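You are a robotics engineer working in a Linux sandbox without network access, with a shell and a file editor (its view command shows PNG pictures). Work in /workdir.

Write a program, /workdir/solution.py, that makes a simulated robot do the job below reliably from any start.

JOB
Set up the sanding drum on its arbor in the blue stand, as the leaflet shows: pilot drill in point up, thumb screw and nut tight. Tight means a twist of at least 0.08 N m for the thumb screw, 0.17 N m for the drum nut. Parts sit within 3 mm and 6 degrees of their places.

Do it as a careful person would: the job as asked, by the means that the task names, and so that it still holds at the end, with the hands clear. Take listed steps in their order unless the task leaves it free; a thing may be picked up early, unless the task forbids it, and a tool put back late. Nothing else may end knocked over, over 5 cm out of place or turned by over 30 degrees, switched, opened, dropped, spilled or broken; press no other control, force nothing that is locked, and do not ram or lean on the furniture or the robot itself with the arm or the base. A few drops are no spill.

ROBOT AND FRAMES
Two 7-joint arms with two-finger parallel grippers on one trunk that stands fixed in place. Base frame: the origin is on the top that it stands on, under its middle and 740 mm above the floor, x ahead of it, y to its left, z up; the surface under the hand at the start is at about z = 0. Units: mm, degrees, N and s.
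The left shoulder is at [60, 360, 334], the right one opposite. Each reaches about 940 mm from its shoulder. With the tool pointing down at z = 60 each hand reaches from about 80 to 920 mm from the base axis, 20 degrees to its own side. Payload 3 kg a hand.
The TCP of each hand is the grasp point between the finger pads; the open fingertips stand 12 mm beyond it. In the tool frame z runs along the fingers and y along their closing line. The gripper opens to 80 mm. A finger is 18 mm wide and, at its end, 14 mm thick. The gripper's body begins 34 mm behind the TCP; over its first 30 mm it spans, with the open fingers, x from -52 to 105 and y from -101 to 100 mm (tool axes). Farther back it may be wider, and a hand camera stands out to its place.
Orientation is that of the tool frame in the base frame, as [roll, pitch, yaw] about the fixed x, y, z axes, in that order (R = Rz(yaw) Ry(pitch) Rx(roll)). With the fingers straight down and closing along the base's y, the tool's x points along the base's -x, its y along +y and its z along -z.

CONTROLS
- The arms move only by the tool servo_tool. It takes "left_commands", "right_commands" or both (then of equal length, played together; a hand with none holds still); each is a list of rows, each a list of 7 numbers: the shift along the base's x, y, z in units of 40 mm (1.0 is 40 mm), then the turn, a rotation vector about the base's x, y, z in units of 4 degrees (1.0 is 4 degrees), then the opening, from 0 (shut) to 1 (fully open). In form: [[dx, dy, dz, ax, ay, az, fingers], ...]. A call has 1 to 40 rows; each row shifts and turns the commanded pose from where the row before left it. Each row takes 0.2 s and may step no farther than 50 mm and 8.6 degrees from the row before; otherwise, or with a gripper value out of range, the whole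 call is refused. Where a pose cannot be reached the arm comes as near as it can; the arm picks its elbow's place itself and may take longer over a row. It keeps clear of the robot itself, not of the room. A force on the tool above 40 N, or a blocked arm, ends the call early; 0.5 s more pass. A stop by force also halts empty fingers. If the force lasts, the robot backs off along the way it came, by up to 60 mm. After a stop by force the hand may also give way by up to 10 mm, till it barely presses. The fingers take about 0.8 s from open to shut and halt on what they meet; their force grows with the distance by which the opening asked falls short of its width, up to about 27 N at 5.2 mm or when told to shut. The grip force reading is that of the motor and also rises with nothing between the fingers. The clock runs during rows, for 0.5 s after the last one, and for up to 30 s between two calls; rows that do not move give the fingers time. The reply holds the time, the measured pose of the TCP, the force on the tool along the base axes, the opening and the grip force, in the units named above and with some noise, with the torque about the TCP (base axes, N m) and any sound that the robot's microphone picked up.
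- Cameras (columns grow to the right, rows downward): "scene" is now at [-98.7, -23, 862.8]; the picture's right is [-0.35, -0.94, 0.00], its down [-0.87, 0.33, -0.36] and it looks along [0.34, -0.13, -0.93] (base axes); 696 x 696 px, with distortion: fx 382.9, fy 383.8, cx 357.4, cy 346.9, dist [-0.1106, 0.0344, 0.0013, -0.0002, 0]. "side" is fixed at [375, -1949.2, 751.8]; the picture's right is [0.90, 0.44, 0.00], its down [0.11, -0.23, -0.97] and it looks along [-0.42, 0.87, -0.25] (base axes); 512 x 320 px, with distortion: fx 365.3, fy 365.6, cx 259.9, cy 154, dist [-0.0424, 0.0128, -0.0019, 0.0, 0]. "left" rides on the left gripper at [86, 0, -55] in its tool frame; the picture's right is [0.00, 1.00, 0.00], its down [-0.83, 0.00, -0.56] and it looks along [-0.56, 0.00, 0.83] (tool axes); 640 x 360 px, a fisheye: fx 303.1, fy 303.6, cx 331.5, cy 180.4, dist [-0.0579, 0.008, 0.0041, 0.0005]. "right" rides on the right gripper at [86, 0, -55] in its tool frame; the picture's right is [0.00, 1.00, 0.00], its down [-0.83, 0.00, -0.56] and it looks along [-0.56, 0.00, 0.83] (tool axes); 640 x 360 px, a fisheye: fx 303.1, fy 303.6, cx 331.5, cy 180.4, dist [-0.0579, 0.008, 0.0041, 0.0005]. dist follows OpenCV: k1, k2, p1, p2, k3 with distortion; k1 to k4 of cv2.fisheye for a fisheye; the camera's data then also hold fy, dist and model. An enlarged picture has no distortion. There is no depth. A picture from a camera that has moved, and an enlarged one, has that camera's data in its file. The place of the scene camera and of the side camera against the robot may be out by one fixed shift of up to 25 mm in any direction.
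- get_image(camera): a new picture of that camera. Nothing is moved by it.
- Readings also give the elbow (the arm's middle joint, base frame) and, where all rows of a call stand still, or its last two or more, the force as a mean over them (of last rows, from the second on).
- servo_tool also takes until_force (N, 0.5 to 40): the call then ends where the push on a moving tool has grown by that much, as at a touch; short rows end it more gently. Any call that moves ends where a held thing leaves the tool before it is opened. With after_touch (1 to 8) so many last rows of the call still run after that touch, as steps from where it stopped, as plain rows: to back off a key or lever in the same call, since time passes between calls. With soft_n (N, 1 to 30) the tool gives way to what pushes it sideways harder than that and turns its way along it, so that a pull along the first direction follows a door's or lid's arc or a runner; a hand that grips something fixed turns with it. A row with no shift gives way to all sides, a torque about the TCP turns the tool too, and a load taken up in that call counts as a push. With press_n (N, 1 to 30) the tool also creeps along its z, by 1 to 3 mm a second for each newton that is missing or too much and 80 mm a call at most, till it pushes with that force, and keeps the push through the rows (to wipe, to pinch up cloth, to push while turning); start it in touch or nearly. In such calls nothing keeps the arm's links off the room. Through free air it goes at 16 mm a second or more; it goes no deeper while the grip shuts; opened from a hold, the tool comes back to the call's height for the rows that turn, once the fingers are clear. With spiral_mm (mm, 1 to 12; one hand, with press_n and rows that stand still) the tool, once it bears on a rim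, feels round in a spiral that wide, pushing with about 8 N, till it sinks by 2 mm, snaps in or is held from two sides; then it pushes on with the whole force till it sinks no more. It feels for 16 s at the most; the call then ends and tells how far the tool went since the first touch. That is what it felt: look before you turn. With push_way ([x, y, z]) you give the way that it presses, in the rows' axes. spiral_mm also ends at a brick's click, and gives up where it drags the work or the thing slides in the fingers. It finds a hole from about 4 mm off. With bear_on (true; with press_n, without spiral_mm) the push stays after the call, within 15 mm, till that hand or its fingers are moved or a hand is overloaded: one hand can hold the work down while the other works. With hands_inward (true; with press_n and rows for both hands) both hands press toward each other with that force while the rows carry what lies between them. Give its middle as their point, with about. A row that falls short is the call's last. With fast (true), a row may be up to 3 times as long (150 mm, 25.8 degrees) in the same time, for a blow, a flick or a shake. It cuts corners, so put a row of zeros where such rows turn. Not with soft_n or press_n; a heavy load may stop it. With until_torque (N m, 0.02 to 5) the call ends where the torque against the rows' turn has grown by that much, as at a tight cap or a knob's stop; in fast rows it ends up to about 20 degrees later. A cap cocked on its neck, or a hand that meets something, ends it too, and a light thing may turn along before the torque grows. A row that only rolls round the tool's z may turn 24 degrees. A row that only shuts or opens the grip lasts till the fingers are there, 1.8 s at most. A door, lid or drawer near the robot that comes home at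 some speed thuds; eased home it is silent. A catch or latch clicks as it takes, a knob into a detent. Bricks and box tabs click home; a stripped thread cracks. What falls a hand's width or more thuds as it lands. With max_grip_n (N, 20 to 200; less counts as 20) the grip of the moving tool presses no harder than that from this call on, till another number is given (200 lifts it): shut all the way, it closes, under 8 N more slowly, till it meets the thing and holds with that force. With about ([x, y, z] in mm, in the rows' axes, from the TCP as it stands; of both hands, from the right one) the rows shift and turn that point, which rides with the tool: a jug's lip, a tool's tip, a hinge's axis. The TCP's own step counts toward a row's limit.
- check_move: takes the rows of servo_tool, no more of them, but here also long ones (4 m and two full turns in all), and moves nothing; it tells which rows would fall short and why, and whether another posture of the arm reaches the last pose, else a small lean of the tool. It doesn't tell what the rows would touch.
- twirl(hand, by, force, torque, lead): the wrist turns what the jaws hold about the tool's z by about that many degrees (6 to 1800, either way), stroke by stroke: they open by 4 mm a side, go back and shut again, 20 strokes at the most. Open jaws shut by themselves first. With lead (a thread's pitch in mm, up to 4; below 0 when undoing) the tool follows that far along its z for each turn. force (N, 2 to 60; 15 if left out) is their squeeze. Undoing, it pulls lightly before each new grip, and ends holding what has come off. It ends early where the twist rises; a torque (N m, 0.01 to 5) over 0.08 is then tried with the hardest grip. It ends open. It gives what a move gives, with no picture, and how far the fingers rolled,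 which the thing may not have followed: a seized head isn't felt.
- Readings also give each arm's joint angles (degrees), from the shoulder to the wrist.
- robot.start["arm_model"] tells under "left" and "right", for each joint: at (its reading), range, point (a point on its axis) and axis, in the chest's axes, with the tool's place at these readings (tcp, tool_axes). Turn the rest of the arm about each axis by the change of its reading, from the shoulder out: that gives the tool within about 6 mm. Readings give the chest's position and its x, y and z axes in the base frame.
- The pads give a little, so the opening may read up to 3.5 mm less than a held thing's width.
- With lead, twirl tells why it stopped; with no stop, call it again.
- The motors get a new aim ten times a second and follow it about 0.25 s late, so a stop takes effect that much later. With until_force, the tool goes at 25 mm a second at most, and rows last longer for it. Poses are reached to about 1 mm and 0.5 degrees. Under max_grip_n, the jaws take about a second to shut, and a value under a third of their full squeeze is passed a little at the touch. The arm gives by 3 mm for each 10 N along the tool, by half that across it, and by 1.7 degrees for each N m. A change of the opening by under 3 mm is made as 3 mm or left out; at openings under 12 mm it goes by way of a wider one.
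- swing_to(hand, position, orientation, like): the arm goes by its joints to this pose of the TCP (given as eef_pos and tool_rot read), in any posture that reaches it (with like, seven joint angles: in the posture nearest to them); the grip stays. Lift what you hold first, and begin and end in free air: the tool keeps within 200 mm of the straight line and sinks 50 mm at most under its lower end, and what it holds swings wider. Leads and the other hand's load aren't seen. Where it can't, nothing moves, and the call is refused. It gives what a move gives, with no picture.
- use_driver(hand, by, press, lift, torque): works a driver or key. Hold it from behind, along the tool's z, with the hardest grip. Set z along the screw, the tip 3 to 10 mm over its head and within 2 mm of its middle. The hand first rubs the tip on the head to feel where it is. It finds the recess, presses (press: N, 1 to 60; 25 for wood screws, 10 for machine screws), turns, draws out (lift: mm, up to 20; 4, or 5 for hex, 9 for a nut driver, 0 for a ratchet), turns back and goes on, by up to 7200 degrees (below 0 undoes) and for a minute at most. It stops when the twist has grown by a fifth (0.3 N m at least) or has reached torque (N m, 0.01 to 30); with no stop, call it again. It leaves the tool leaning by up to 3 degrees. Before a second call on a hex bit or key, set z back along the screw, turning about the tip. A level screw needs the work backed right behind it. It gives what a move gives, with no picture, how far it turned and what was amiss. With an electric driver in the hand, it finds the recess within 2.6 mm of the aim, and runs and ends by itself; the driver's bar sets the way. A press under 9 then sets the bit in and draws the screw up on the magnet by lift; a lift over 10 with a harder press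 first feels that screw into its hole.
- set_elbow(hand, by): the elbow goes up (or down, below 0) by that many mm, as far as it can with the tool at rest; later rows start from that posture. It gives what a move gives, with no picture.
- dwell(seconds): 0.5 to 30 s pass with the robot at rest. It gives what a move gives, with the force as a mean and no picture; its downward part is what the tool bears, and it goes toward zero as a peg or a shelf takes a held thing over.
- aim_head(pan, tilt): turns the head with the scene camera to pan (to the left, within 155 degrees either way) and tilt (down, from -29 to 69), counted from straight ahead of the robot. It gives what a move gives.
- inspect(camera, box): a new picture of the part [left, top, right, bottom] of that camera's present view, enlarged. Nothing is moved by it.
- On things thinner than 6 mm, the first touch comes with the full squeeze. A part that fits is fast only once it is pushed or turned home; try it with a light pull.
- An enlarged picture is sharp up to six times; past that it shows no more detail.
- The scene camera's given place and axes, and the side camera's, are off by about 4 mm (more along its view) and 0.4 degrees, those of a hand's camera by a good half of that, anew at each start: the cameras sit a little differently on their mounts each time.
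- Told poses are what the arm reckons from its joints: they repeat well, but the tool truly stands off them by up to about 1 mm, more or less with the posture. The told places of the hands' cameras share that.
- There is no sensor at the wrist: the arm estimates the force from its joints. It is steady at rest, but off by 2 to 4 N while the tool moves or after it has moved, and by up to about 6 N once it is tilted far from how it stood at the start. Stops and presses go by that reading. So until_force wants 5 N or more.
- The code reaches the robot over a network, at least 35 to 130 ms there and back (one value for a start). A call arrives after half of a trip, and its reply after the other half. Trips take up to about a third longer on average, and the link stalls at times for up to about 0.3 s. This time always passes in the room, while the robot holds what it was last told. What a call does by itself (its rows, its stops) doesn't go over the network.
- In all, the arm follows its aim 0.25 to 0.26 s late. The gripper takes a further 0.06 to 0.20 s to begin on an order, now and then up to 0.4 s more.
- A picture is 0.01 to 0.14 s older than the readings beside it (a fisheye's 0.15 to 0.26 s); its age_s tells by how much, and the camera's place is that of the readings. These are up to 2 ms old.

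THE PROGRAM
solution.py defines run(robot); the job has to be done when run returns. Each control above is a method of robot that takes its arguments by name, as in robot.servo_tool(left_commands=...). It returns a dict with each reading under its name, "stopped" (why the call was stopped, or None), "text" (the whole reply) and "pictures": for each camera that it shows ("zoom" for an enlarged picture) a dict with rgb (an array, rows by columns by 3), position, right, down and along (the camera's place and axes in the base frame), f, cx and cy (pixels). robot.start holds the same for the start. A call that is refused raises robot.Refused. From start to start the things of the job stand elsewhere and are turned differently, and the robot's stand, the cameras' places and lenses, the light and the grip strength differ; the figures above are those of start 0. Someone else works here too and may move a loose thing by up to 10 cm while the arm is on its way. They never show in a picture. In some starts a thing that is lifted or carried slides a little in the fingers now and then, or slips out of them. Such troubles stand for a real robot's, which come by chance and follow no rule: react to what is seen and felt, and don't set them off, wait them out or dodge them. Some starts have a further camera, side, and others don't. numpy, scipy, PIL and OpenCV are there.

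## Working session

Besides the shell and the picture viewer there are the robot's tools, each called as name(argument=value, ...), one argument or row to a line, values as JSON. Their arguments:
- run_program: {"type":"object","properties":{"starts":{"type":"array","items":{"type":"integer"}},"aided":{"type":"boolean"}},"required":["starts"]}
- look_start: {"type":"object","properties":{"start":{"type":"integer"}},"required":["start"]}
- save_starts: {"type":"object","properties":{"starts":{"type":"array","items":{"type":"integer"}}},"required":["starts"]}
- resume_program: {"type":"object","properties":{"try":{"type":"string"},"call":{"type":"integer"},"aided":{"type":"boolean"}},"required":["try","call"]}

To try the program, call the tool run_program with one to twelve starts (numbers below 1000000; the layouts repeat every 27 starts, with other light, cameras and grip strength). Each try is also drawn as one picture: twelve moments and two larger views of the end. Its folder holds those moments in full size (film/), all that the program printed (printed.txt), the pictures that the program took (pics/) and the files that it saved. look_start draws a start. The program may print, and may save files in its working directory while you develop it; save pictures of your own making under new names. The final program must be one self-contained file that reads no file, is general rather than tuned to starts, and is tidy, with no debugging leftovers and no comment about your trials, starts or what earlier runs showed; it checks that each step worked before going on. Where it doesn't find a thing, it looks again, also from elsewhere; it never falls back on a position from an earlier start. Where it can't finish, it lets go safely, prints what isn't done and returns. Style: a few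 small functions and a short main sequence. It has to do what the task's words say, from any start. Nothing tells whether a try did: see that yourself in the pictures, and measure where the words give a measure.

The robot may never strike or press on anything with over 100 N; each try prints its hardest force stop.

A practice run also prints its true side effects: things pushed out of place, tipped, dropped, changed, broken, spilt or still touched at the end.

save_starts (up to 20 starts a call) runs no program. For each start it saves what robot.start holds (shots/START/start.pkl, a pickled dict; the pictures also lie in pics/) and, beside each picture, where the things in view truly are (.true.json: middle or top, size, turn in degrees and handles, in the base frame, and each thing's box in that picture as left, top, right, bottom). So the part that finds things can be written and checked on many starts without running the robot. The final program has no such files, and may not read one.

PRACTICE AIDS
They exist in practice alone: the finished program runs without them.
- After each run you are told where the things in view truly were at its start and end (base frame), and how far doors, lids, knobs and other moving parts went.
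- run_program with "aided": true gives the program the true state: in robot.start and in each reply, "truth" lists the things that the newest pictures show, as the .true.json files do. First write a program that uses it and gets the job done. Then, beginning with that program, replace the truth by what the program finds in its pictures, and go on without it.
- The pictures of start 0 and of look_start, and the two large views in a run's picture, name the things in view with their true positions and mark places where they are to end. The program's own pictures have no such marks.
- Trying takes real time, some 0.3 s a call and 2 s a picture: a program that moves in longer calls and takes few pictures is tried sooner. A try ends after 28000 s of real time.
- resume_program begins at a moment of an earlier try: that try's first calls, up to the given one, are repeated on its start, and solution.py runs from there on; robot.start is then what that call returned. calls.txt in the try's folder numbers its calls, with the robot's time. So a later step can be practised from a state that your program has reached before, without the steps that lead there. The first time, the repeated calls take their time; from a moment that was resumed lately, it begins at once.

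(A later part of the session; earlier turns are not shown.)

```bash
cd /workdir && cat src/a_base.py src/b_shapes.py
```

```text
"""Set up the sanding drum on its arbor in the blue stand. Lengths in mm, angles in degrees, base frame."""
from contextlib import suppress
from copy import copy
from dataclasses import dataclass, field
from itertools import cycle, product

import cv2
import numpy as np
from scipy.ndimage import gaussian_filter1d, maximum_filter, minimum_filter
from scipy.spatial import cKDTree
from scipy.spatial.transform import Rotation

X, Y, Z = np.eye(3)
SHOULDER = np.array([60.0, -360.0, 0.0])
FULL_OPENING = 80.0


class Failed(Exception):
    """A step did not work."""


def log(*a): pass


# ---------------------------------------------------------------- geometry

def norm(v):
    return np.linalg.norm(v, axis=-1)


def unit(v):
    return v / norm(v)[..., None]


def wrap(angle, period=360):
    return (angle + period / 2) % period - period / 2


def turn(axis, angle):
    return Rotation.from_rotvec(np.asarray(axis) * angle, degrees=True).as_matrix()


def rotvec(matrix):
    return Rotation.from_matrix(matrix).as_rotvec(degrees=True)


def down(yaw, lean=0):
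    """Fingers down, camera behind them as seen along yaw; lean swings the fingers toward the camera's side."""
    return turn(Z, yaw) @ np.diag([-1.0, 1, -1]) @ turn(Y, lean)


def bearing(v):
    return np.degrees(np.arctan2(v[1], v[0]))


def angle_between(a, b):
    return np.degrees(np.arccos(np.clip(unit(a) @ unit(b), -1, 1)))


def at_height(p, z):
    return np.array([p[0], p[1], z], float)


# ---------------------------------------------------------------- the working hand and its camera

class View:
    """An enlarged picture with its pinhole camera."""

    def __init__(self, picture, tool, mount):
        self.tool, self.f, self.middle = tool, picture["f"], np.array([picture["cx"], picture["cy"]])
        self.told_origin = np.array(picture["position"], float)
        self.told_axes = Rotation.from_matrix(np.array([picture[k] for k in ("right", "down", "along")]).T).as_matrix()
        self.rgb, self.fields = np.asarray(picture["rgb"], np.uint8), {}
        self.correct(mount)
        log('view', self)

    def correct(self, mount):
        """mount: the shift and the turn of the camera on its mount, in the tool's axes."""
        self.origin = self.told_origin + self.tool @ mount[:3]
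        self.axes = turn(self.tool @ mount[3:], 1) @ self.told_axes

    def edges(self, blur, power):
        if power not in self.fields:
            self.fields[power] = edge_field(self.rgb, power)
        return cv2.GaussianBlur(self.fields[power], (0, 0), max(blur, 0.3))

    def pixels(self, points):
        p = (points - self.origin) @ self.axes
        return self.middle + self.f * p[..., :2] / np.maximum(p[..., 2:], 1)

    def shows(self, points, margin=2):
        uv = self.pixels(points)
        return ((uv > margin) & (uv < np.array(self.rgb.shape[1::-1]) - 1 - margin)).all(-1)


class Hand:
    """The right hand: p, R and width are its latest readings, held is what it holds, in the tool's frame."""

    def __init__(self, robot):
        self.robot, self.opening, self.mount = robot, FULL_OPENING, np.zeros(6)
        self.held = self.bias = self.origin = None
        self.note(robot.dwell(seconds=0.5))
        self.lens = robot.get_image(camera="right")["pictures"]["right"]
        self.eye = (np.array(self.lens["position"]) - self.p) @ self.R
        self.eye_axes = self.R.T @ np.array([self.lens[k] for k in ("right", "down", "along")]).T

    def note(self, reply):
        self.p, self.R = pose_in(reply, "right")
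        self.width, self.torque = reply["right_grip_width"], np.array(reply["right_ft_torque"])
        log('reply', reply)
        return reply["stopped"]

    def play(self, steps, rest=2, start=None, **options):
        """Runs through poses and openings, and stands for so many rows; tells why it was stopped, if it was."""
        rows, pose = [], start or (self.p, self.R)
        for step in (*steps, *[None] * rest):
            if np.isscalar(step):
                self.opening = min(step, FULL_OPENING)
            before, pose = pose, step if isinstance(step, tuple) else pose
            rows += rows_through([before, pose], self.opening)
        for first in range(0, len(rows), 40):
            stopped = self.note(self.robot.servo_tool(right_commands=rows[first:first + 40], **options))
            if stopped:
                log('stopped', stopped[:75], self.p)
                return stopped

    def move(self, p, R=None, step=40, **options):
        return self.play(line((self.p, self.R), (p, self.R if R is None else R), step), **options)

    def is_at(self, p, R, slack):
        return norm(self.p - p) < slack and norm(rotvec(R @ self.R.T)) < slack

    def settle(self, p, R):
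        """Makes up for the joints' friction with a few small corrections."""
        for _ in range(4):
            if not self.is_at(p, R, 0.3):
                self.move(p, R, step=15)
        if not self.is_at(p, R, 1.5):
            raise Failed("the arm does not reach its aim")

    def feel_to(self, p, R=None):
        """Goes slowly straight to p, or till it touches something; tells how far short it ended."""
        way = unit(p - self.p)
        near = p - way * min(8, norm(p - self.p))
        R = self.R if R is None else R
        self.play(line((self.p, self.R), (near, R), 4) + line((near, R), (p, R), 2), until_force=8)
        return (p - self.p) @ way

    def grip(self, opening, force=200):
        self.play([opening], max_grip_n=force)

    def enlarge(self, middle, corners):
        """An enlarged picture of a box, whose corners are given in focal lengths from its middle pixel."""
        size = np.tile(self.lens["rgb"].shape[1::-1], 2)
        box = np.clip(np.tile(middle, 2) + self.lens["f"] * np.array(corners), 0, size)
        picture = self.robot.inspect(camera="right", box=[int(x) for x in box])["pictures"]["zoom"]
        return View(picture, self.R, self.mount)

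    def look(self, point, radius):
        """An enlarged picture of what lies within the radius of the point."""
        p, lens = ((point - self.p) @ self.R - self.eye) @ self.eye_axes, self.lens
        matrix = np.array([[lens["f"], 0, lens["cx"]], [0, lens["fy"], lens["cy"]], [0, 0, 1]])
        middle = cv2.fisheye.distortPoints((p[:2] / p[2]).reshape(1, 1, 2), matrix, np.array(lens["dist"], float))[0, 0]
        half = np.clip(radius / norm(p), 0.17, 0.5)
        middle = np.clip(middle, half * lens["f"], np.array(lens["rgb"].shape[1::-1]) - half * lens["f"])
        return self.enlarge(middle, [-half, -half, half, half])


def pose_in(reply, side):
    return np.array(reply[side + "_eef_pos"], float), Rotation.from_euler("xyz", reply[side + "_tool_rot"], degrees=True).as_matrix()


def line(start, end, step=40):
    """Poses along the straight way from one pose to another."""
    (p0, R0), (p1, R1) = start, end
    w = rotvec(R1 @ R0.T)
    n = int(max(norm(p1 - p0) / step, norm(w) / 8)) + 1
    return [(p0 + (p1 - p0) * k / n, turn(w, k / n) @ R0) for k in range(1, n + 1)]


def rows_through(poses, opening):
    return [np.r_[(p1 - p0) / 40, rotvec(R1 @ R0.T) / 4, opening / FULL_OPENING].tolist() for (p0, R0), (p1, R1) in zip(poses, poses[1:])]


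def swing(robot, side, p, R, like):
    angles = Rotation.from_matrix(R).as_euler("xyz", degrees=True)
    return robot.swing_to(hand=side, position=p.tolist(), orientation=angles.tolist(), like=[float(x) for x in like])


def wrist_at(p, R):
    """Where the arm's wrist is for a pose of the tool, and which way in the tool's frame it stands out."""
    flange = p - 207 * R[:, 2]
    back = unit((at_height(SHOULDER, 600) - flange) @ R * [1, 1, 0])
    return flange + 88 * R @ back, back


def posture(p, R):
    """For a pose of the tool: roughly how far the wrist is from the shoulder, and the arm's joint angles."""
    wrist, back = wrist_at(p, R)
    wrist = wrist - at_height(SHOULDER, 334)
    sideways = np.degrees(np.arcsin(R[:, 2] @ unit(np.cross(Z, wrist))))
    return norm(wrist), [bearing(wrist), 0, 0, 140, sideways, 70, wrap(45 - bearing(back)) - 45]


def strain(p, R):
    """Nought where the arm is at ease, more toward the limits of its reach, and infinite beyond them."""
    stretch, joints = posture(p, R)
    excess = max((270 - stretch) / 35, (stretch - 660) / 45, (abs(joints[6] + 45) - 115) / 30, 0)
    return 3 * excess if excess < 1 else np.inf
# ---------------------------------------------------------------- shapes, and fitting them to pictures

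class Shape:
    """A turned part: the corners (radius, height) of its outside and of its bore; radii named in flats are hexagons."""

    def __init__(self, name, outside, bore=(), flats=()):
        self.name, self.outside, self.bore, self.flats = name, np.array(outside, float), np.reshape(bore, (-1, 2)), flats
        self.radius, self.height = self.outside.max(0)
        self.size = max(self.radius, np.ptp(self.outside[:, 1]) / 2)

    def rim(self, radius, z):
        count = 6 * max(3, int(radius / 2))
        angle = (np.arange(count) + 0.5) * 2 * np.pi / count + np.pi / 6
        normal = np.round(angle * 3 / np.pi) * np.pi / 3 if radius in self.flats else angle
        reach = radius / np.cos(angle - normal)
        return np.c_[reach * np.cos(angle), reach * np.sin(angle), 0 * angle + z, -np.sin(normal), np.cos(normal), 0 * angle]

    def contains(self, points):
        r, z = norm(points[..., :2]), points[..., 2]
        across = r * np.cos(wrap(np.arctan2(points[..., 1], points[..., 0]), np.pi / 3))
        inside = (z > self.outside[0, 1]) & (z < self.height)
        for corners, sign in ((self.outside, 1), (self.bore, -1)):
            if len(corners):
                wall = np.interp(z, corners[:, 1], corners[:, 0], left=-1)
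                inside &= sign * (wall - (across if corners[-1, 0] in self.flats else r)) > 0.03
        return inside

    def outline(self, eye):
        """Points and directions of the edges that an eye sees, all in the shape's own frame."""
        edges = [self.rim(*corner) for corner in (*self.outside, *self.bore)]
        for (radius, bottom), (next_radius, top) in zip(self.outside, self.outside[1:]):
            if radius == next_radius and radius not in self.flats and norm(eye[:2]) > 2 * radius:
                for side in (-1, 1):
                    angle = np.arctan2(eye[1], eye[0]) + side * np.arccos(radius / norm(eye[:2]))
                    heights = np.arange(bottom + 1, top, 2 * norm(eye) / norm(eye[:2]))
                    edges += [[[radius * np.cos(angle), radius * np.sin(angle), z, 0, 0, 1]] for z in heights]
        edges = np.concatenate(edges)
        rays = edges[:, None, :3] + unit(eye - edges[:, None, :3]) * np.geomspace(0.4, 90, 26)[:, None]
        seen = ~self.contains(rays).any(1)
        return edges[seen, :3], edges[seen, 3:]


STAND = Shape("stand", [(16.8, 14), (16.8, 84.6), (16.4, 85)], [(5.7, 50), (5.7, 83.8), (6.9, 85)], flats=(5.7, 6.9))
ARBOR = Shape("sanding arbor", [(13, 30), (13, 55), (16.5, 55), (16.5, 58.3), (8, 58.5), (8, 108.4), (6.5, 110)],
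              [(3.3, 34), (3.3, 108.4), (4.8, 110)])
SPINDLE = Shape("spindle", [(8, 100), (8, 108.4), (6.5, 110)], [(3.3, 100), (3.3, 108.4), (4.8, 110)])
SIDE_HOLE = Shape("side hole", [(5.2, 13), (5.2, 13.6)], [(3.2, 13.4)])
DRILL = Shape("pilot drill", [(2.9, 0), (2.9, 106.5)])
DRILL_END = Shape("pilot drill", [(2.9, 77), (2.9, 106.5)])
SCREW = Shape("thumb screw", [(8.85, 14.1), (8.85, 23.3), (8.3, 24)])
WIDE_WASHER = Shape("wide washer", [(23.4, 0.6), (23.4, 2.4), (22.8, 3)], [(8.3, 0.6), (8.3, 2.4), (8.9, 3)])
RING = Shape("rubber ring", [(18.8, 1.5), (18.8, 10.5), (17.3, 12)], [(8.25, 1.5), (8.25, 10.5), (9.75, 12)])
SLEEVE = Shape("sanding sleeve", [(21.5, 0), (21.5, 36)], [(19.3, 0), (19.3, 36)])
BRASS_WASHER = Shape("brass washer", [(17, 0.6), (17, 2.4), (16.4, 3)], [(8.3, 0.6), (8.3, 2.4), (8.9, 3)])
DRUM = Shape("drum", [(23.4, 30), (23.4, 98), (8, 98), (8, 110), (3, 110), (3, 144)])
NUT = Shape("drum nut", [(11.9, 0), (11.9, 11)], [(8.15, 0), (8.15, 11)], flats=(11.9,))


@dataclass(eq=False)
class Thing:
    """A shape with the middle of its bottom at p and its axes R; match tells how well its outline was seen."""
    shape: Shape
    p: np.ndarray
    R: np.ndarray = field(default_factory=lambda: np.eye(3))
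    match: float = 0.0

    def at(self, height):
        return self.p + height * self.R[:, 2]

    def spun(self, angle):
        return Thing(self.shape, self.p, self.R @ turn(Z, angle), self.match)

    def moved(self, p, R=np.eye(3)):
        """The same thing as seen from outside the frame (p, R) that it is given in."""
        return Thing(self.shape, p + R @ self.p, R @ self.R, self.match)

    def within(self, p, R):
        """The same thing as seen in the frame (p, R)."""
        return self.moved(-p @ R, R.T)

    def skin(self):
        """Points all over its side."""
        radii, heights = self.shape.outside.T
        levels = np.linspace(heights[0], heights[-1], int(np.ptp(heights) / 6) + 2)
        rims = [self.shape.rim(np.interp(z, heights, radii), z)[:, :3] for z in levels]
        return self.p + np.concatenate(rims) @ self.R.T

    @property
    def tilt(self):
        return angle_between(self.R[:, 2], Z)


def edge_field(rgb, power):
    """Each pixel's edge direction as a doubled angle; power 1 makes all clear edges count alike."""
    lab = cv2.GaussianBlur(cv2.cvtColor(rgb.astype(np.float32) / 255, cv2.COLOR_RGB2Lab), (0, 0), 1.1) * np.float32([1, 1.5, 1.5])
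    gx, gy = cv2.Sobel(lab, -1, 1, 0) / 8, cv2.Sobel(lab, -1, 0, 1) / 8
    energy = (gx * gx + gy * gy).sum(-1)
    floor = np.float32(max(6 * np.median(energy), 0.15))
    return np.dstack([(gx * gx - gy * gy).sum(-1), 2 * (gx * gy).sum(-1)]) / ((energy + floor) ** np.float32(power))[..., None]


def agreement(thing, view, blur, power):
    """A function that rates shifts and turns of a thing by how well its outline then lies on the view's edges."""
    top = thing.at(thing.shape.height)
    edges = view.edges(blur * view.f / max((top - view.origin) @ view.axes[:, 2], 30), power)
    points, along = thing.shape.outline((view.origin - thing.p) @ thing.R)
    points, along = (points - thing.shape.height * Z) @ thing.R.T, along @ thing.R.T
    seen = view.shows(top + points)
    pairs = np.concatenate([points[seen], points[seen] + 0.1 * along[seen]])

    def rate(changes):
        if not seen.any():
            return np.zeros(len(changes))
        turns = Rotation.from_rotvec(changes[:, 3:], degrees=True).as_matrix()
        uv, ahead = np.split(view.pixels(top + changes[:, None, :3] + pairs @ turns.transpose(0, 2, 1)), 2, 1)
        du, dv = np.moveaxis(ahead - uv, -1, 0)
        cos, sin = np.moveaxis(cv2.remap(edges, uv.astype(np.float32), None, cv2.INTER_LINEAR), -1, 0)
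        return ((cos * (dv * dv - du * du) - 2 * sin * du * dv) / (du * du + dv * dv + 1e-12)).sum(1)
    return rate, seen.sum()


def fit(thing, views, spread, axes=np.eye(3)):
    """The pose nearby at which the outline agrees best with the views; spread is the doubt along and about the axes."""
    random, height = np.random.default_rng(0), thing.shape.height
    scale = np.kron(np.eye(2), axes) * spread
    mean, cov, seen = np.zeros(6), np.eye(6), thing
    for stage, blur in enumerate((1.2, 0.5, 0.2)):
        rates, origin = [agreement(seen, view, blur, 0.75 if stage else 1)[0] for view in views], mean
        for count in (200 if stage else 600, 200, 200, 200):
            tries = random.multivariate_normal(mean, cov, count)
            rating = sum((rate((tries - origin) @ scale.T) for rate in rates), np.zeros(count))
            best = tries[np.argsort(0.007 * rating.max() * norm(tries * np.sign(spread)) ** 2 - rating)[:20]]
            mean, cov = best.mean(0), 1.3 * np.cov(best.T) + 0.08 * cov
        shift, angles = np.split(scale @ mean, 2)
        R = turn(angles, 1) @ thing.R
        seen = Thing(thing.shape, thing.at(height) + shift - height * R[:, 2], R)
        cov = 3 * cov + 0.002 * np.eye(6)
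    seen.match = match(seen, views)
    return seen


def refit(thing, views):
    """Fits a thing that is known to a few millimetres; washers may lie aslant, and the nut any way round."""
    tilt, spin, tries = 1 if thing.shape.height > 15 else 6, 0, [thing]
    if thing.shape is NUT:
        spin, tries = 8, [thing.spun(angle) for angle in (0, 20, 40)]
    elif thing.shape.height < 5 and match(thing, views, 0.6) < 0.7:
        tries += [Thing(thing.shape, at_height(thing.p, 8), turn(axis, 20)) for axis in (X, Y, -X, -Y)]
    best = max((fit(one, views, [2, 2, 3, tilt, tilt, spin]) for one in tries), key=lambda one: one.match)
    if spin:
        best.match = min(best.match, 5 * (best.match - match(best.spun(30), views)))
    return best


def match(thing, views, blur=0.2):
    rated = [agreement(thing, view, blur, 1) for view in views]
    return sum(rate(np.zeros((1, 6)))[0] for rate, _ in rated) / max(sum(count for _, count in rated), 20)


def camera_mount(views, stands):
    """The camera's error on its mount and the stand's place that explain where each view shows the stand."""
    rows = [np.diag([0.3, 0.3, 0.3, 3, 3, 3, 0, 0, 0])]
    values = [np.zeros(9)]
    for view, stand in zip(views, stands):
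        top = stand.at(STAND.height)
        sight = unit(top - view.origin)
        weight = (np.eye(3) - 0.99 * np.outer(sight, sight)) / 0.15
        swing = np.radians(np.cross(view.tool.T, top - view.origin).T)
        rows.append(weight @ np.c_[-view.tool, -swing, np.diag([1, 1, 0])])
        values.append(weight @ (top - STAND.height * Z))
    solution = np.linalg.lstsq(np.concatenate(rows), np.concatenate(values), rcond=None)[0]
    return solution[:6], solution[6:]
```

```bash
cd /workdir && cat src/c_survey.py src/d_bench.py
```

```text
# ---------------------------------------------------------------- finding things on the bench

BENCH = np.stack(np.meshgrid(np.arange(-60.0, 800), np.arange(-800.0, 400), indexing="ij"), -1)

# For each shape: the circles (radius, height) that show from above, a circle on its face, and that face's least and
# greatest brightness, redness and yellowness against the bench.
STEEL, DARK = ([-0.6, -0.2, -0.25], [1, -0.02, -0.02]), ([-1.2, -0.2, -0.28], [-0.05, -0.02, -0.04])
BRASS = [-0.5, -0.15, 0.1], [1, 0.25, 0.9]
LOOKS = {STAND: ([(16.8, 85), (6, 85)], (12, 85), ([-0.6, -0.6, -0.6], [0.5, -0.17, -0.2])),
         ARBOR: ([(16.5, 58), (7.8, 109), (3.8, 109)], (13, 58), DARK),
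         SCREW: ([(8.8, 24)], (5, 24), BRASS),
         WIDE_WASHER: ([(23.2, 3), (8.6, 3)], (16, 3), STEEL),
         RING: ([(18.8, 10), (18.8, 3), (8.3, 10)], (14, 12), DARK),
         SLEEVE: ([(21.5, 36), (19.3, 36)], (20.4, 36), ([-1, 0.05, -0.15], [0.2, 0.7, 0.12])),
         BRASS_WASHER: ([(16.8, 3), (8.6, 3)], (12.7, 3), BRASS),
         NUT: ([(12.4, 10), (8.2, 10)], (10, 11), STEEL)}


def colours(rgb):
    """Log brightness, redness and yellowness."""
    r, g, b = np.moveaxis(np.log(rgb.astype(np.float32) + 4), -1, 0)
    return np.stack([(r + g + b) / 3, r - g, g - b], -1)


def laid_flat(views, z):
    """For each view: the part of the bench's grid that it covers at height z, its picture there, and where it holds."""
    plane = np.dstack([BENCH, np.full(BENCH.shape[:2], z)])
    for view in views:
        cells = 20 * np.argwhere(view.shows(plane[::20, ::20]))
        if len(cells):
            part = tuple(slice(max(low - 20, 0), high + 20) for low, high in zip(cells.min(0), cells.max(0)))
            uv = view.pixels(plane[part]).astype(np.float32)
            yield part, cv2.remap(view.rgb, uv, None, cv2.INTER_LINEAR, borderMode=cv2.BORDER_REPLICATE), view.shows(plane[part])


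def mosaic(views, z, measure, depth):
    total = np.zeros((*BENCH.shape[:2], depth + 1), np.float32)
    for part, rgb, seen in laid_flat(views, z):
        total[part] += np.dstack([measure(rgb), seen]) * seen[..., None]
    return total[..., :-1] / np.maximum(total[..., -1:], 1)


def opened(mask, size):
    return maximum_filter(minimum_filter(mask, size), size)


def columns(cells, height):
    """Points that fill upright columns from their tops down."""
    tops = np.c_[cells, height + np.zeros(len(cells))]
    return np.concatenate([tops[tops[:, 2] >= drop] - drop * Z for drop in range(0, 500, 25)])


class Survey:
    """Pictures of the bench from above, and the search for things in them."""

    def __init__(self, views):
        self.views, self.layers = views, {}
        self.wood = np.median(mosaic(views, 0, colours, 3)[180:460, 400:900], (0, 1))

    def circles(self, radius, z):
        """How well a level circle at this height fits round each cell."""
        if z not in self.layers:
            self.layers[z] = mosaic(self.views, z, lambda rgb: edge_field(rgb, 1), 2)
        v, u = np.mgrid[-30:31, -30:31]
        band, angle = np.exp(-0.5 * ((np.hypot(u, v) - radius) / 0.8) ** 2), 2 * np.arctan2(v, u)
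        return sum(cv2.filter2D(self.layers[z][..., k], -1, band * wave(angle) / band.sum()) for k, wave in enumerate((np.cos, np.sin)))

    def off_colour(self, thing):
        """How far the thing's face is from its shape's colour, in the view where it is nearest."""
        _, face, (low, high) = LOOKS[thing.shape]
        points, misses = thing.p + thing.shape.rim(*face)[:, :3] @ thing.R.T, [9]
        for view in self.views:
            if view.shows(points).all():
                u, v = view.pixels(points).round().astype(int).T
                colour = colours(view.rgb[v, u]) - self.wood
                misses.append(np.percentile(norm((colour - np.clip(colour, low, high)) * [0.3, 1, 1]), 60))
        return min(misses)

    def showing(self, thing):
        return [view for view in self.views if view.shows(thing.at(thing.shape.height), 15)]

    def search(self, shape, floors):
        """The places that look most like the shape, each fitted and rated."""
        scores = np.array([np.mean([self.circles(r, floor + z) for r, z in LOOKS[shape][0]], 0) for floor in floors])
        best, found = scores.max(0), []
        cells = np.argwhere((best == maximum_filter(best, 17)) & (best > 0.15))
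        for i, j in cells[np.argsort(-best[tuple(cells.T)])[:25]]:
            thing = Thing(shape, at_height(BENCH[i, j], floors[scores[:, i, j].argmax()]))
            if len(found) < 6 and self.off_colour(thing) < 0.2:
                thing = refit(thing, self.showing(thing))
                thing.match -= 2 * self.off_colour(thing)
                found.append(thing)
        return found

    def drill_near(self, point):
        """The upright rod that shows best within a hand's width of the point."""
        drill = Thing(DRILL, at_height(point, 4))
        shifts = np.mgrid[-70:71:1.5, -70:71:1.5].reshape(2, -1).T
        rating = sum(agreement(drill, view, 0.7, 1)[0](np.pad(shifts, [(0, 0), (0, 4)])) for view in self.showing(drill))
        drill.p[:2] += shifts[rating.argmax()]
        return refit(drill, self.showing(drill))

    def obstacles(self, front):
        """Points on whatever lies on the wood, and in the leaflets and the wall that rise somewhere beyond x = front."""
        wood, x = np.zeros(BENCH.shape[:2], bool), BENCH[..., 0]
        for part, rgb, seen in laid_flat(self.views, 0):
            wood[part] |= seen & (norm((colours(cv2.blur(rgb, (3, 3))) - self.wood)[..., 1:]) < 0.075)
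        low = opened(~wood, 5)
        wood = opened(~low, 21)
        height = np.minimum(2 * np.maximum.accumulate(opened(~wood & (x > front), (35, 75))).cumsum(0), 270)
        height[x > x[opened(wood, 61)].max()] = 475
        tall = (height > 0) & (BENCH % 15 == 0).all(-1)
        return columns(BENCH[low & (BENCH % 4 == 0).all(-1)], 12), columns(BENCH[tall], height[tall])
# ---------------------------------------------------------------- the bench, and getting about over it

PARTS = [ARBOR, DRILL, SCREW, WIDE_WASHER, RING, RING, RING, SLEEVE, BRASS_WASHER, NUT]
FLOORS = {ARBOR: (0, 8), SCREW: (22,), WIDE_WASHER: (0, 6, 12), RING: (0, 8), SLEEVE: (0, 8), BRASS_WASHER: (0, 6, 12), NUT: (0, 8)}
ARM_BASE, POST = Shape("arm", [(88, 0), (88, 400)]), Shape("post", [(55, 0), (55, 500)])
ROBOT = np.concatenate([Thing(shape, p).skin()[::5] for shape, p in
                        ((ARM_BASE, SHOULDER - 12 * X), (ARM_BASE, SHOULDER * [0.8, -1, 1]), (POST, np.zeros(3)))])


def hand_boxes(opening):
    """The least and greatest x, |y| and z of a finger's tip and root, the gripper's body, the camera and the wrist."""
    y = opening / 2
    return np.array([[[-9, y, -10], [9, y + 14, 12]], [[-11, y, -35], [11, y + 25, -10]], [[-22, 0, -155], [22, 101, -35]],
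                     [[-52, 0, -110], [112, 18, -42]], [[-50, 0, -270], [50, 50, -103]]])


def gaps(points, p, R, opening):
    """How far each of the hand's boxes is from the nearest of the points."""
    local = (points[norm(points - (p - 110 * R[:, 2])) < 210] - p) @ R
    local[:, 1] = abs(local[:, 1])
    low, high = hand_boxes(opening).transpose(1, 0, 2)[:, :, None]
    return norm(np.maximum(np.maximum(low - local, local - high), 0)).min(1, initial=99)


def arm_gap(points, p, R):
    """How far the wrist and the forearm are from the bench, and from the nearest of the points that are not the robot's."""
    wrist, back = wrist_at(p, R)
    side, forearm = R @ np.cross(Z, back), unit(at_height(SHOULDER, 750) - wrist)
    balls = wrist + np.array([65 * side, -65 * side, 0 * side, 90 * forearm, 180 * forearm])
    near = points[(points[:, 0] > 150) & (norm(points - wrist) < 270)]
    return min(norm(near[:, None] - balls).min(initial=999), balls[:, 2].min()) - 58


def headroom(p, R, opening, which=slice(2, None)):
    """How far those of the hand's boxes are above the bench."""
    boxes = hand_boxes(opening)[which]
    boxes[:, 0, 1] = -boxes[:, 1, 1]
    return p[2] + (boxes * R[2]).min(1).sum(1).min()


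class Bench:
    """Knows where the stand, the parts and the obstacles are, and takes the hand safely among them."""

    def __init__(self, hand):
        self.hand, self.loose, self.mounted, self.decoys, self.tried = hand, [], [], [], []
        self.stand, self.low, self.block, self.fixed = None, np.zeros((0, 3)), np.zeros((0, 3)), ROBOT
        self.lanes = cycle([(360, -625), (320, -675), (390, -585)])

    def imagine(self, without):
        """The bench as it would be without some things."""
        other = copy(self)
        other.loose, other.mounted = ([thing for thing in things if thing not in without] for things in (self.loose, self.mounted))
        return other

    def obstacles(self, without=()):
        things = [self.stand] * bool(self.stand) + self.loose + self.mounted
        return np.concatenate([self.fixed, self.block] + [thing.skin() for thing in things if thing not in without])

    def risk(self, poses, points, opening=None):
        """Nought for poses that are easy to reach and well clear of the points, infinite for impossible ones."""
        opening, worst = opening or max(self.hand.width, 10), 0
        for p, R in poses:
            room = strain(p, R) < np.inf and min(*(gaps(points, p, R, opening) + [8, 8, 0, 0, 0]), headroom(p, R, opening) + 5,
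                                                 arm_gap(points, p, R))
            if room < 8.5:
                return np.inf
            worst = max(worst, strain(p, R) + max(25 - room, 0) / 3)
        return worst

    def way(self, start, end, without=(), opening=None):
        """The safer of the straight way and the one round the upper corner, and its risk."""
        points = self.obstacles(without)
        corner = (at_height(start[0], end[0][2]), start[1]) if end[0][2] > start[0][2] else (at_height(end[0], start[0][2]), end[1])
        ways = [line(start, end), line(start, corner) + line(corner, end)]
        risks = [self.risk(way, points, opening) if np.ptp([posture(*pose)[1][6] for pose in way]) < 40 + 8.5 * len(way) else np.inf for way in ways]
        best = int(risks[1] + 1 < risks[0])
        return ways[best], risks[best]

    def go(self, p, R):
        """Takes the hand to a pose: directly where that is clear, else high over everything."""
        hand = self.hand
        if headroom(p, R, hand.width) < 5:
            raise Failed("the hand would touch the bench")
        way, risk = self.way((hand.p, hand.R), (p, R))
        if hand.held or risk > 2.5 + max(self.risk([pose], self.obstacles()) for pose in (way[0], way[-1])) or risk == np.inf:
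            self.follow(self.way((hand.p, hand.R), (self.overhead(hand.p), hand.R))[0], rest=0)
            self.cross(self.overhead(p), R)
            way = self.way((hand.p, hand.R), (p, R))[0]
        self.follow(way)
        if not hand.is_at(p, R, 4):
            log('short', hand.p - p, rotvec(R @ hand.R.T), posture(p, R))
            raise Failed("the arm does not reach its aim")

    def cross(self, p, R):
        """Swings the arm into an easy posture at a pose overhead; where it finds no way, it first comes nearer."""
        hand = self.hand
        for _ in range(5):
            try:
                stopped = hand.note(swing(hand.robot, "right", p, R, posture(p, R)[1]))
            except hand.robot.Refused:
                log('REFUSED', hand.p, p, posture(p, R)[1])
                self.follow(line((hand.p, hand.R), (self.overhead((hand.p + p) / 2) + 30 * Z, hand.R)))
                continue
            if stopped:
                raise Failed(stopped)
            return
        raise Failed("the arm finds no way to its aim")

    def overhead(self, p):
        outward = np.array([max(p[0], 220), p[1], 0]) - SHOULDER
        hang = max(self.hand.held.p[2] - 15, 0) if self.hand.held else 0
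        return at_height(SHOULDER + unit(outward) * np.clip(norm(outward), 300, 520), 295 + hang)

    def follow(self, poses, **options):
        stopped = self.hand.play(poses, **options)
        if stopped:
            raise Failed(stopped)

    def view(self, point, radius, others=(), apart=42, slope=58, side=None):
        """A picture of the point from about that slope, and from that side or one well apart from those of the other views."""
        hand, choices, points = self.hand, [], self.obstacles()
        around = points[norm((points - point)[:, :2]) > 25] - point
        around = around[norm(around) < 150]
        for yaw, lean, offset in product(range(0, 360, 20), range(-15, 50, 15), ((0, 0, 95), (0, 0, 150), (0, 0, 220), (-70, 0, 55))):
            R = down(yaw, lean)
            p = point - R @ offset
            sight = unit(p + R @ hand.eye - point)
            nearest = min([apart] + [angle_between(sight, view.origin - point) for view in others])
            hidden = ((around @ sight > 10) & (norm(np.cross(around, sight)) < 12)).any()
            wish = (apart - nearest) / 4 + abs(90 - angle_between(sight, Z) - slope) / 6 + norm(offset - hand.eye) / 40
            wish += 0 if side is None else angle_between(sight * [1, 1, 0], side) / 4
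            choices.append((wish + 10 * hidden + norm(rotvec(R @ hand.R.T)) / 90, p, R))
        best = (np.inf,)
        for cost, p, R in sorted(choices, key=lambda choice: choice[0]):
            if cost < best[0]:
                best = min(best, (cost + 3 * self.risk([(p, R), (p + 60 * Z, R)], points), p, R), key=lambda choice: choice[0])
        if best[0] == np.inf:
            raise Failed("there is no room to look")
        self.go(*best[1:])
        return hand.look(point, radius)

    def views(self, point, radius, slope=58):
        first = self.view(point, radius, slope=slope)
        return [first, self.view(point, radius, [first], slope=slope)]

    def survey(self):
        """Looks the whole bench over, and notes the obstacles and the parts that are not mounted yet."""
        hand, views, (x, first) = self.hand, [], next(self.lanes)
        for y in range(first, first + 801, 160):
            self.go(np.array([x, y, 375.0]), down(90, 10))
            middle = hand.lens["cx"], hand.lens["cy"]
            views += [hand.enlarge(middle, box) for box in ([-0.73, -0.55, 0.035, 0.215], [-0.035, -0.55, 0.73, 0.215])]
        if not self.stand:
            self.find_stand(Survey(views))
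            for view in views:
                view.correct(hand.mount)
        survey = Survey(views)
        self.low, tall = survey.obstacles(self.stand.p[0] + 110)
        self.fixed = np.concatenate([ROBOT, tall])
        self.find_parts(survey)

    def find_stand(self, survey):
        """Finds the stand, and learns from six views of it how the camera sits on its mount."""
        for stand in sorted(survey.search(STAND, (0,)), key=lambda thing: -thing.match)[:2]:
            top, views = at_height(stand.p, STAND.height), []
            lean = np.interp(norm(at_height(top, 0) - SHOULDER), (190, 250), (35, 20))
            for roll, distance in ((-100, 70), (-100, 150), (0, 150), (0, 70), (100, 70), (100, 150)):
                R = down(bearing(top - SHOULDER), lean) @ turn(Z, roll)
                self.go(top - distance * R[:, 2], R)
                views.append(self.hand.look(top, 26))
            stand = max((fit(Thing(STAND, at_height(top, 0), turn(Z, yaw)), views[:1], [3, 3, 3, 0, 0, 8]) for yaw in (-110, -90, -70)),
                        key=lambda thing: thing.match)
            stands = [fit(Thing(STAND, at_height(top, 0), stand.R), [view], [3, 3, 3, 0, 0, 2]) for view in views]
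            log('stands', [round(one.match, 2) for one in stands], bearing(stand.R[:, 0]))
            if np.median([one.match for one in stands]) > 0.3:
                self.hand.mount, place = camera_mount(views, stands)
                self.stand = Thing(STAND, place, turn(Z, np.median([wrap(bearing(one.R[:, 0]) + 90, 60) for one in stands]) - 90))
                log('stand', self.stand, self.hand.mount)
                return
        raise Failed("the stand was not found")

    def find_parts(self, survey):
        wanted = PARTS[len(self.mounted):]
        found = [thing for shape in FLOORS if shape in wanted for thing in survey.search(shape, FLOORS[shape])]
        self.loose = []
        for thing in sorted(found, key=lambda thing: -thing.match):
            rivals = [other for other in self.loose if other.shape is not BRASS_WASHER or thing.shape is not RING] + [self.stand]
            rivals += [other for other in self.decoys if other.shape is thing.shape]
            vacant = all(norm((thing.p - other.p)[:2]) > 12 for other in rivals)
            if vacant and thing.match > 0.45 and thing.p[2] > -6 and len(self.all(thing.shape)) < wanted.count(thing.shape):
                self.loose.append(thing)
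                log('found', thing)
        for screw in self.all(SCREW) * (DRILL in wanted):
            self.loose.append(survey.drill_near(screw.p))
            along = turn(Z, bearing(self.loose[-1].p - screw.p))[:2, :2]
            self.block = columns(self.loose[-1].p[:2] + np.mgrid[-70:71:5, -20:21:5].reshape(2, -1).T @ along.T, 34)
            log('found', self.loose[-1])
        for thing in self.loose:
            self.low = self.low[norm((self.low - thing.p)[:, :2]) > thing.shape.radius + 5]

    def all(self, shape):
        return [thing for thing in self.loose if thing.shape is shape]
```

```bash
cd /workdir && cat src/e_handling.py
```

```text
# ---------------------------------------------------------------- picking up and putting down

# For each shape: its width between the pads, and how far above its bottom the fingertips go.
HOLDS = {ARBOR: (16, 90), DRILL: (6, 79), SCREW: (18, 14.6), WIDE_WASHER: (46.8, 0.4), RING: (37.6, 2), SLEEVE: (43, 26),
         BRASS_WASHER: (34, 0.4), NUT: (23.8, 3)}
IN_BLOCK = DRILL, SCREW
PAD = np.mgrid[-9:10, 0:1, -6:13].reshape(3, -1).T
YAWS = np.arange(0, 360, 10)


def opening_for(shape):
    return HOLDS[shape][0] + 11


def held_at(shape, yaw, lean):
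    """The shape in the tool's frame, when the fingers come at it with that yaw and lean."""
    R = down(yaw, lean)
    pad = PAD @ R.T
    lift = HOLDS[shape][1] - pad[:, 2].min()
    touching = pad[pad[:, 2] + lift < shape.height]
    return Thing(shape, np.zeros(3)).within(at_height(-touching.mean(0), lift), R)


def tool_for(held, thing, height=0):
    """The tool's pose that has the held shape so high over the thing's place, along its axis."""
    R = thing.R @ held.R.T
    return thing.at(height) - R @ held.p, R


def hover(held, thing, gap=22):
    """The pose from which the fingers go down to the thing; close to the arm's base they come along their own line."""
    p, R = tool_for(held, thing)
    slant = np.interp(norm((p - SHOULDER)[:2]), (200, 260), (1, 0)) * (thing.shape not in IN_BLOCK and thing.p[2] < 20)
    return p + (thing.shape.height - HOLDS[thing.shape][1] + gap) * unit((1 - slant) * thing.R[:, 2] - slant * R[:, 2]), R


def pick_risk(bench, thing, held, points):
    p, R = tool_for(held, thing)
    opening = opening_for(thing.shape)
    risk = bench.risk([(p, R), hover(held, thing)], points, opening)
    if headroom(p, R, opening, slice(1)) < -0.2 or risk == np.inf:
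        return np.inf
    clutter = max(5 - gaps(bench.low, p, R, opening)[0], 0)
    tried = sum(norm(rotvec(R @ other.T)) < 25 for other in bench.tried)
    return clutter + 4 * tried + max(risk, bench.way(hover(held, thing), (bench.overhead(p), R), [thing], opening)[1])


def place_risks(bench, held, goal, stroke=0):
    """The risk of putting the held shape at the goal, for each way round; stroke is how far it must be free to turn."""
    points = bench.obstacles(without=[bench.stand, *bench.mounted] if goal.p[2] > 30 else ())
    risks = [bench.risk([tool_for(held, goal.spun(yaw), height) for height in (0, 50, 100)], points, opening_for(held.shape))
             for yaw in YAWS]
    return maximum_filter(risks, stroke // 10 + 1, mode="wrap")


def plan_grip(bench, thing, goal, spin_costs=0, stroke=0):
    """The hold that is safest for both picking the thing up and putting it at the goal, or None; and its cost."""
    best, points = (None, np.inf), bench.obstacles(without=[thing])
    for lean in (0, 10, -10, 20, 30, 40, 45, 50):
        if abs(lean) / 4 < best[1]:
            places = place_risks(bench.imagine(without=[thing]), held_at(thing.shape, 0, lean), goal, stroke)
            for yaw in YAWS:
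                held = held_at(thing.shape, yaw, lean)
                askew = (0, 3, 9, np.inf)[abs(yaw % 60 - 30) // 10] if thing.shape is NUT else 0
                cost = abs(lean) / 4 + askew + (np.roll(places, -yaw // 10) + spin_costs).min()
                if cost < best[1]:
                    cost += pick_risk(bench, thing, held, points) + norm(rotvec(tool_for(held, thing)[1] @ bench.hand.R.T)) / 360
                    best = min(best, (held, cost), key=lambda choice: choice[1])
    log('plan', thing.shape.name, best[1], best[0] and angle_between(best[0].R[:, 2], -Z))
    return best


def examine(bench, thing):
    """Looks closely at a loose thing from two sides and corrects its pose."""
    views = bench.views(thing.at(0.7 * thing.shape.height), 14 + thing.shape.size)
    seen = refit(thing, views)
    log('examined', seen)
    if seen.match < 0.22:
        bench.decoys.append(thing)
        raise Failed(f"the {thing.shape.name} is not where it was seen")
    if seen.tilt < 3 and abs(seen.p[2]) < 1.5:
        seen = fit(Thing(seen.shape, at_height(seen.p, 0), turn(Z, bearing(seen.R[:, 0]))), views, [0.5, 0.5, 0, 0, 0, 0])
    thing.p, thing.R, thing.match = seen.p, seen.R, seen.match


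def take_hold(bench, thing, held):
    """Goes over the thing, looks once more, and shuts the fingers on it."""
    hand, shape = bench.hand, thing.shape
    bench.tried.append(tool_for(held, thing)[1])
    hand.opening = opening_for(shape)
    bench.go(*hover(held, thing))
    seen = fit(thing, [hand.look(thing.at(0.7 * shape.height), 12 + shape.size)], [1, 1, 0, 0, 0, 0], thing.R)
    log('last look', seen, seen.match / thing.match, seen.p - thing.p)
    if seen.match < 0.45 * thing.match and thing in bench.loose:
        raise Failed(f"the {shape.name} has moved")
    hand.settle(*hover(held, seen, 6))
    to_touch = 3 * (shape.height < 5 and seen.p[2] < 0.1)
    short = hand.feel_to(*tool_for(held, seen, -to_touch)) - to_touch
    log('short', short)
    if short > 2:
        raise Failed(f"something is in the fingers' way at the {shape.name}")
    if to_touch or short > 0.7:
        hand.move(hand.p + 0.7 * seen.R[:, 2])
    hand.grip(0, 20 if shape in (RING, SLEEVE) else 200)
    hand.held, hand.bias, hand.origin = seen.within(hand.p, hand.R), None, seen
    hand.held.p[1] = 0
    if shape is NUT:
        hand.held = hand.held.spun(wrap(bearing(Y @ hand.held.R), 60))
    log('gripped', hand.width, hand.held.p)
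    check_hold(hand)


def pick(bench, thing, held):
    hand = bench.hand
    take_hold(bench, thing, held)
    bench.loose.remove(thing)
    bench.follow(line((hand.p, hand.R), hover(held, hand.origin, 30), 12))
    check_grip(hand)


def check_grip(hand):
    if not -5 < hand.width - HOLDS[hand.held.shape][0] < 1.2:
        name, hand.held = hand.held.shape.name, None
        raise Failed(f"the {name} is not between the fingers")


def check_hold(hand):
    """Looks how the thing sits between the fingers; the first look, before it is lifted, tells the error in distance."""
    check_grip(hand)
    before, shape = hand.held, hand.held.shape
    if shape is DRILL:
        return
    thing = before.moved(hand.p, hand.R)
    view = hand.look(thing.at(0.55 * shape.height), 12 + shape.size)
    tilt = 0.5 if shape.height > 50 else 2
    near, far = (fit(thing, [view], [doubt, 0.3, 1.5 * doubt, 0.3, tilt * doubt, 0], hand.R) for doubt in (1, 4))
    seen = (far if far.match > near.match + 0.06 else near).within(hand.p, hand.R)
    if hand.bias is None:
        sight, axis = before.at(shape.height / 2) - hand.eye, before.R[:, 2]
        hand.bias = sight * ((seen.p - before.p) @ axis) / (sight @ axis)
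    hand.held = seen.moved(-hand.bias)
    log('in hand', hand.held.moved(hand.p, hand.R), hand.held.p - before.p, rotvec(seen.R @ before.R.T), 'far', far.match, 'bias', hand.bias, 'w', hand.width)


def gap_to(hand, goal):
    """How far the held thing still is from its goal, along the goal's axis."""
    return (hand.held.moved(hand.p, hand.R).p - goal.p) @ goal.R[:, 2]


def slide_in(hand, goal, height=0, slack=2, twists=()):
    """Brings the held thing down to that height over its goal; where it catches, tries the twists and then a spiral."""
    axis = goal.R[:, 2]
    press = dict(rest=4, press_n=7, push_way=(-axis).tolist())
    hand.feel_to(*tool_for(hand.held, goal, height))
    log('slid', gap_to(hand, goal) - height)
    for angle in (*twists, None):
        caught = gap_to(hand, goal)
        if caught < height + slack:
            break
        if angle:
            hand.move(*tool_for(hand.held, goal.spun(angle), caught), **press)
        else:
            hand.play([], spiral_mm=3, **press)
        if height + slack < gap_to(hand, goal) < caught - 1.5:
            hand.feel_to(hand.p + (height - gap_to(hand, goal)) * axis)
        log('twisted', angle, gap_to(hand, goal) - height)
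    check_grip(hand)
    return gap_to(hand, goal) < height + slack


def let_go(bench):
    """Opens the fingers and draws them back."""
    hand = bench.hand
    held, thing = hand.held, hand.held.moved(hand.p, hand.R)
    hand.grip(opening_for(held.shape))
    hand.held = None
    bench.follow(line((hand.p, hand.R), hover(held, thing, 45), 15))


def free_spot(bench):
    """The clearest place on the bench within easy reach, out of the way of the hand that turns the thumb screw."""
    cells = BENCH[::12, ::12].reshape(-1, 2)
    x, y = (cells - bench.stand.p[:2]).T
    cells = cells[(abs(norm(cells - SHOULDER[:2]) - 430) < 110) & (cells[:, 0] > 150) & ((abs(x) > 140) | (y > 0)) & (np.hypot(x, y) > 190)]
    room = cKDTree(np.concatenate([bench.low, bench.obstacles()])[:, :2]).query(cells)[0]
    return at_height(cells[room.argmax()], 0)


def put_down(bench):
    """Stands the held thing on a free spot, or back in the block."""
    hand, shape = bench.hand, bench.hand.held.shape
    goal = hand.origin if shape in IN_BLOCK else Thing(shape, free_spot(bench))
    goal = goal.spun(YAWS[(place_risks(bench, hand.held, goal) + 0.1 * (YAWS > 0)).argmin()])
    bench.go(*tool_for(hand.held, goal, 45))
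    check_hold(hand)
    hand.settle(*tool_for(hand.held, goal, 36 if shape in IN_BLOCK else 15))
    slide_in(hand, goal, -3, 6 if shape in IN_BLOCK else 20)
    let_go(bench)
    bench.loose.append(goal)
    log('put down', goal)


def set_aside(bench, thing):
    examine(bench, thing)
    held, _ = plan_grip(bench, thing, Thing(thing.shape, free_spot(bench)))
    if not held:
        raise Failed(f"the {thing.shape.name} cannot be gripped")
    pick(bench, thing, held)
    put_down(bench)


def back_off(bench):
    """After a mishap: draws the hand back, and puts down what comes with it."""
    hand = bench.hand
    with suppress(Failed):
        if hand.held:
            check_grip(hand)
            if hand.feel_to(hand.p + 60 * (hand.R @ hand.held.R)[:, 2]) < 50:
                return put_down(bench)
            return let_go(bench)
    hand.grip(max(hand.width + 10, 30))
    hand.held = None
    hand.feel_to(hand.p - 40 * hand.R[:, 2])
```

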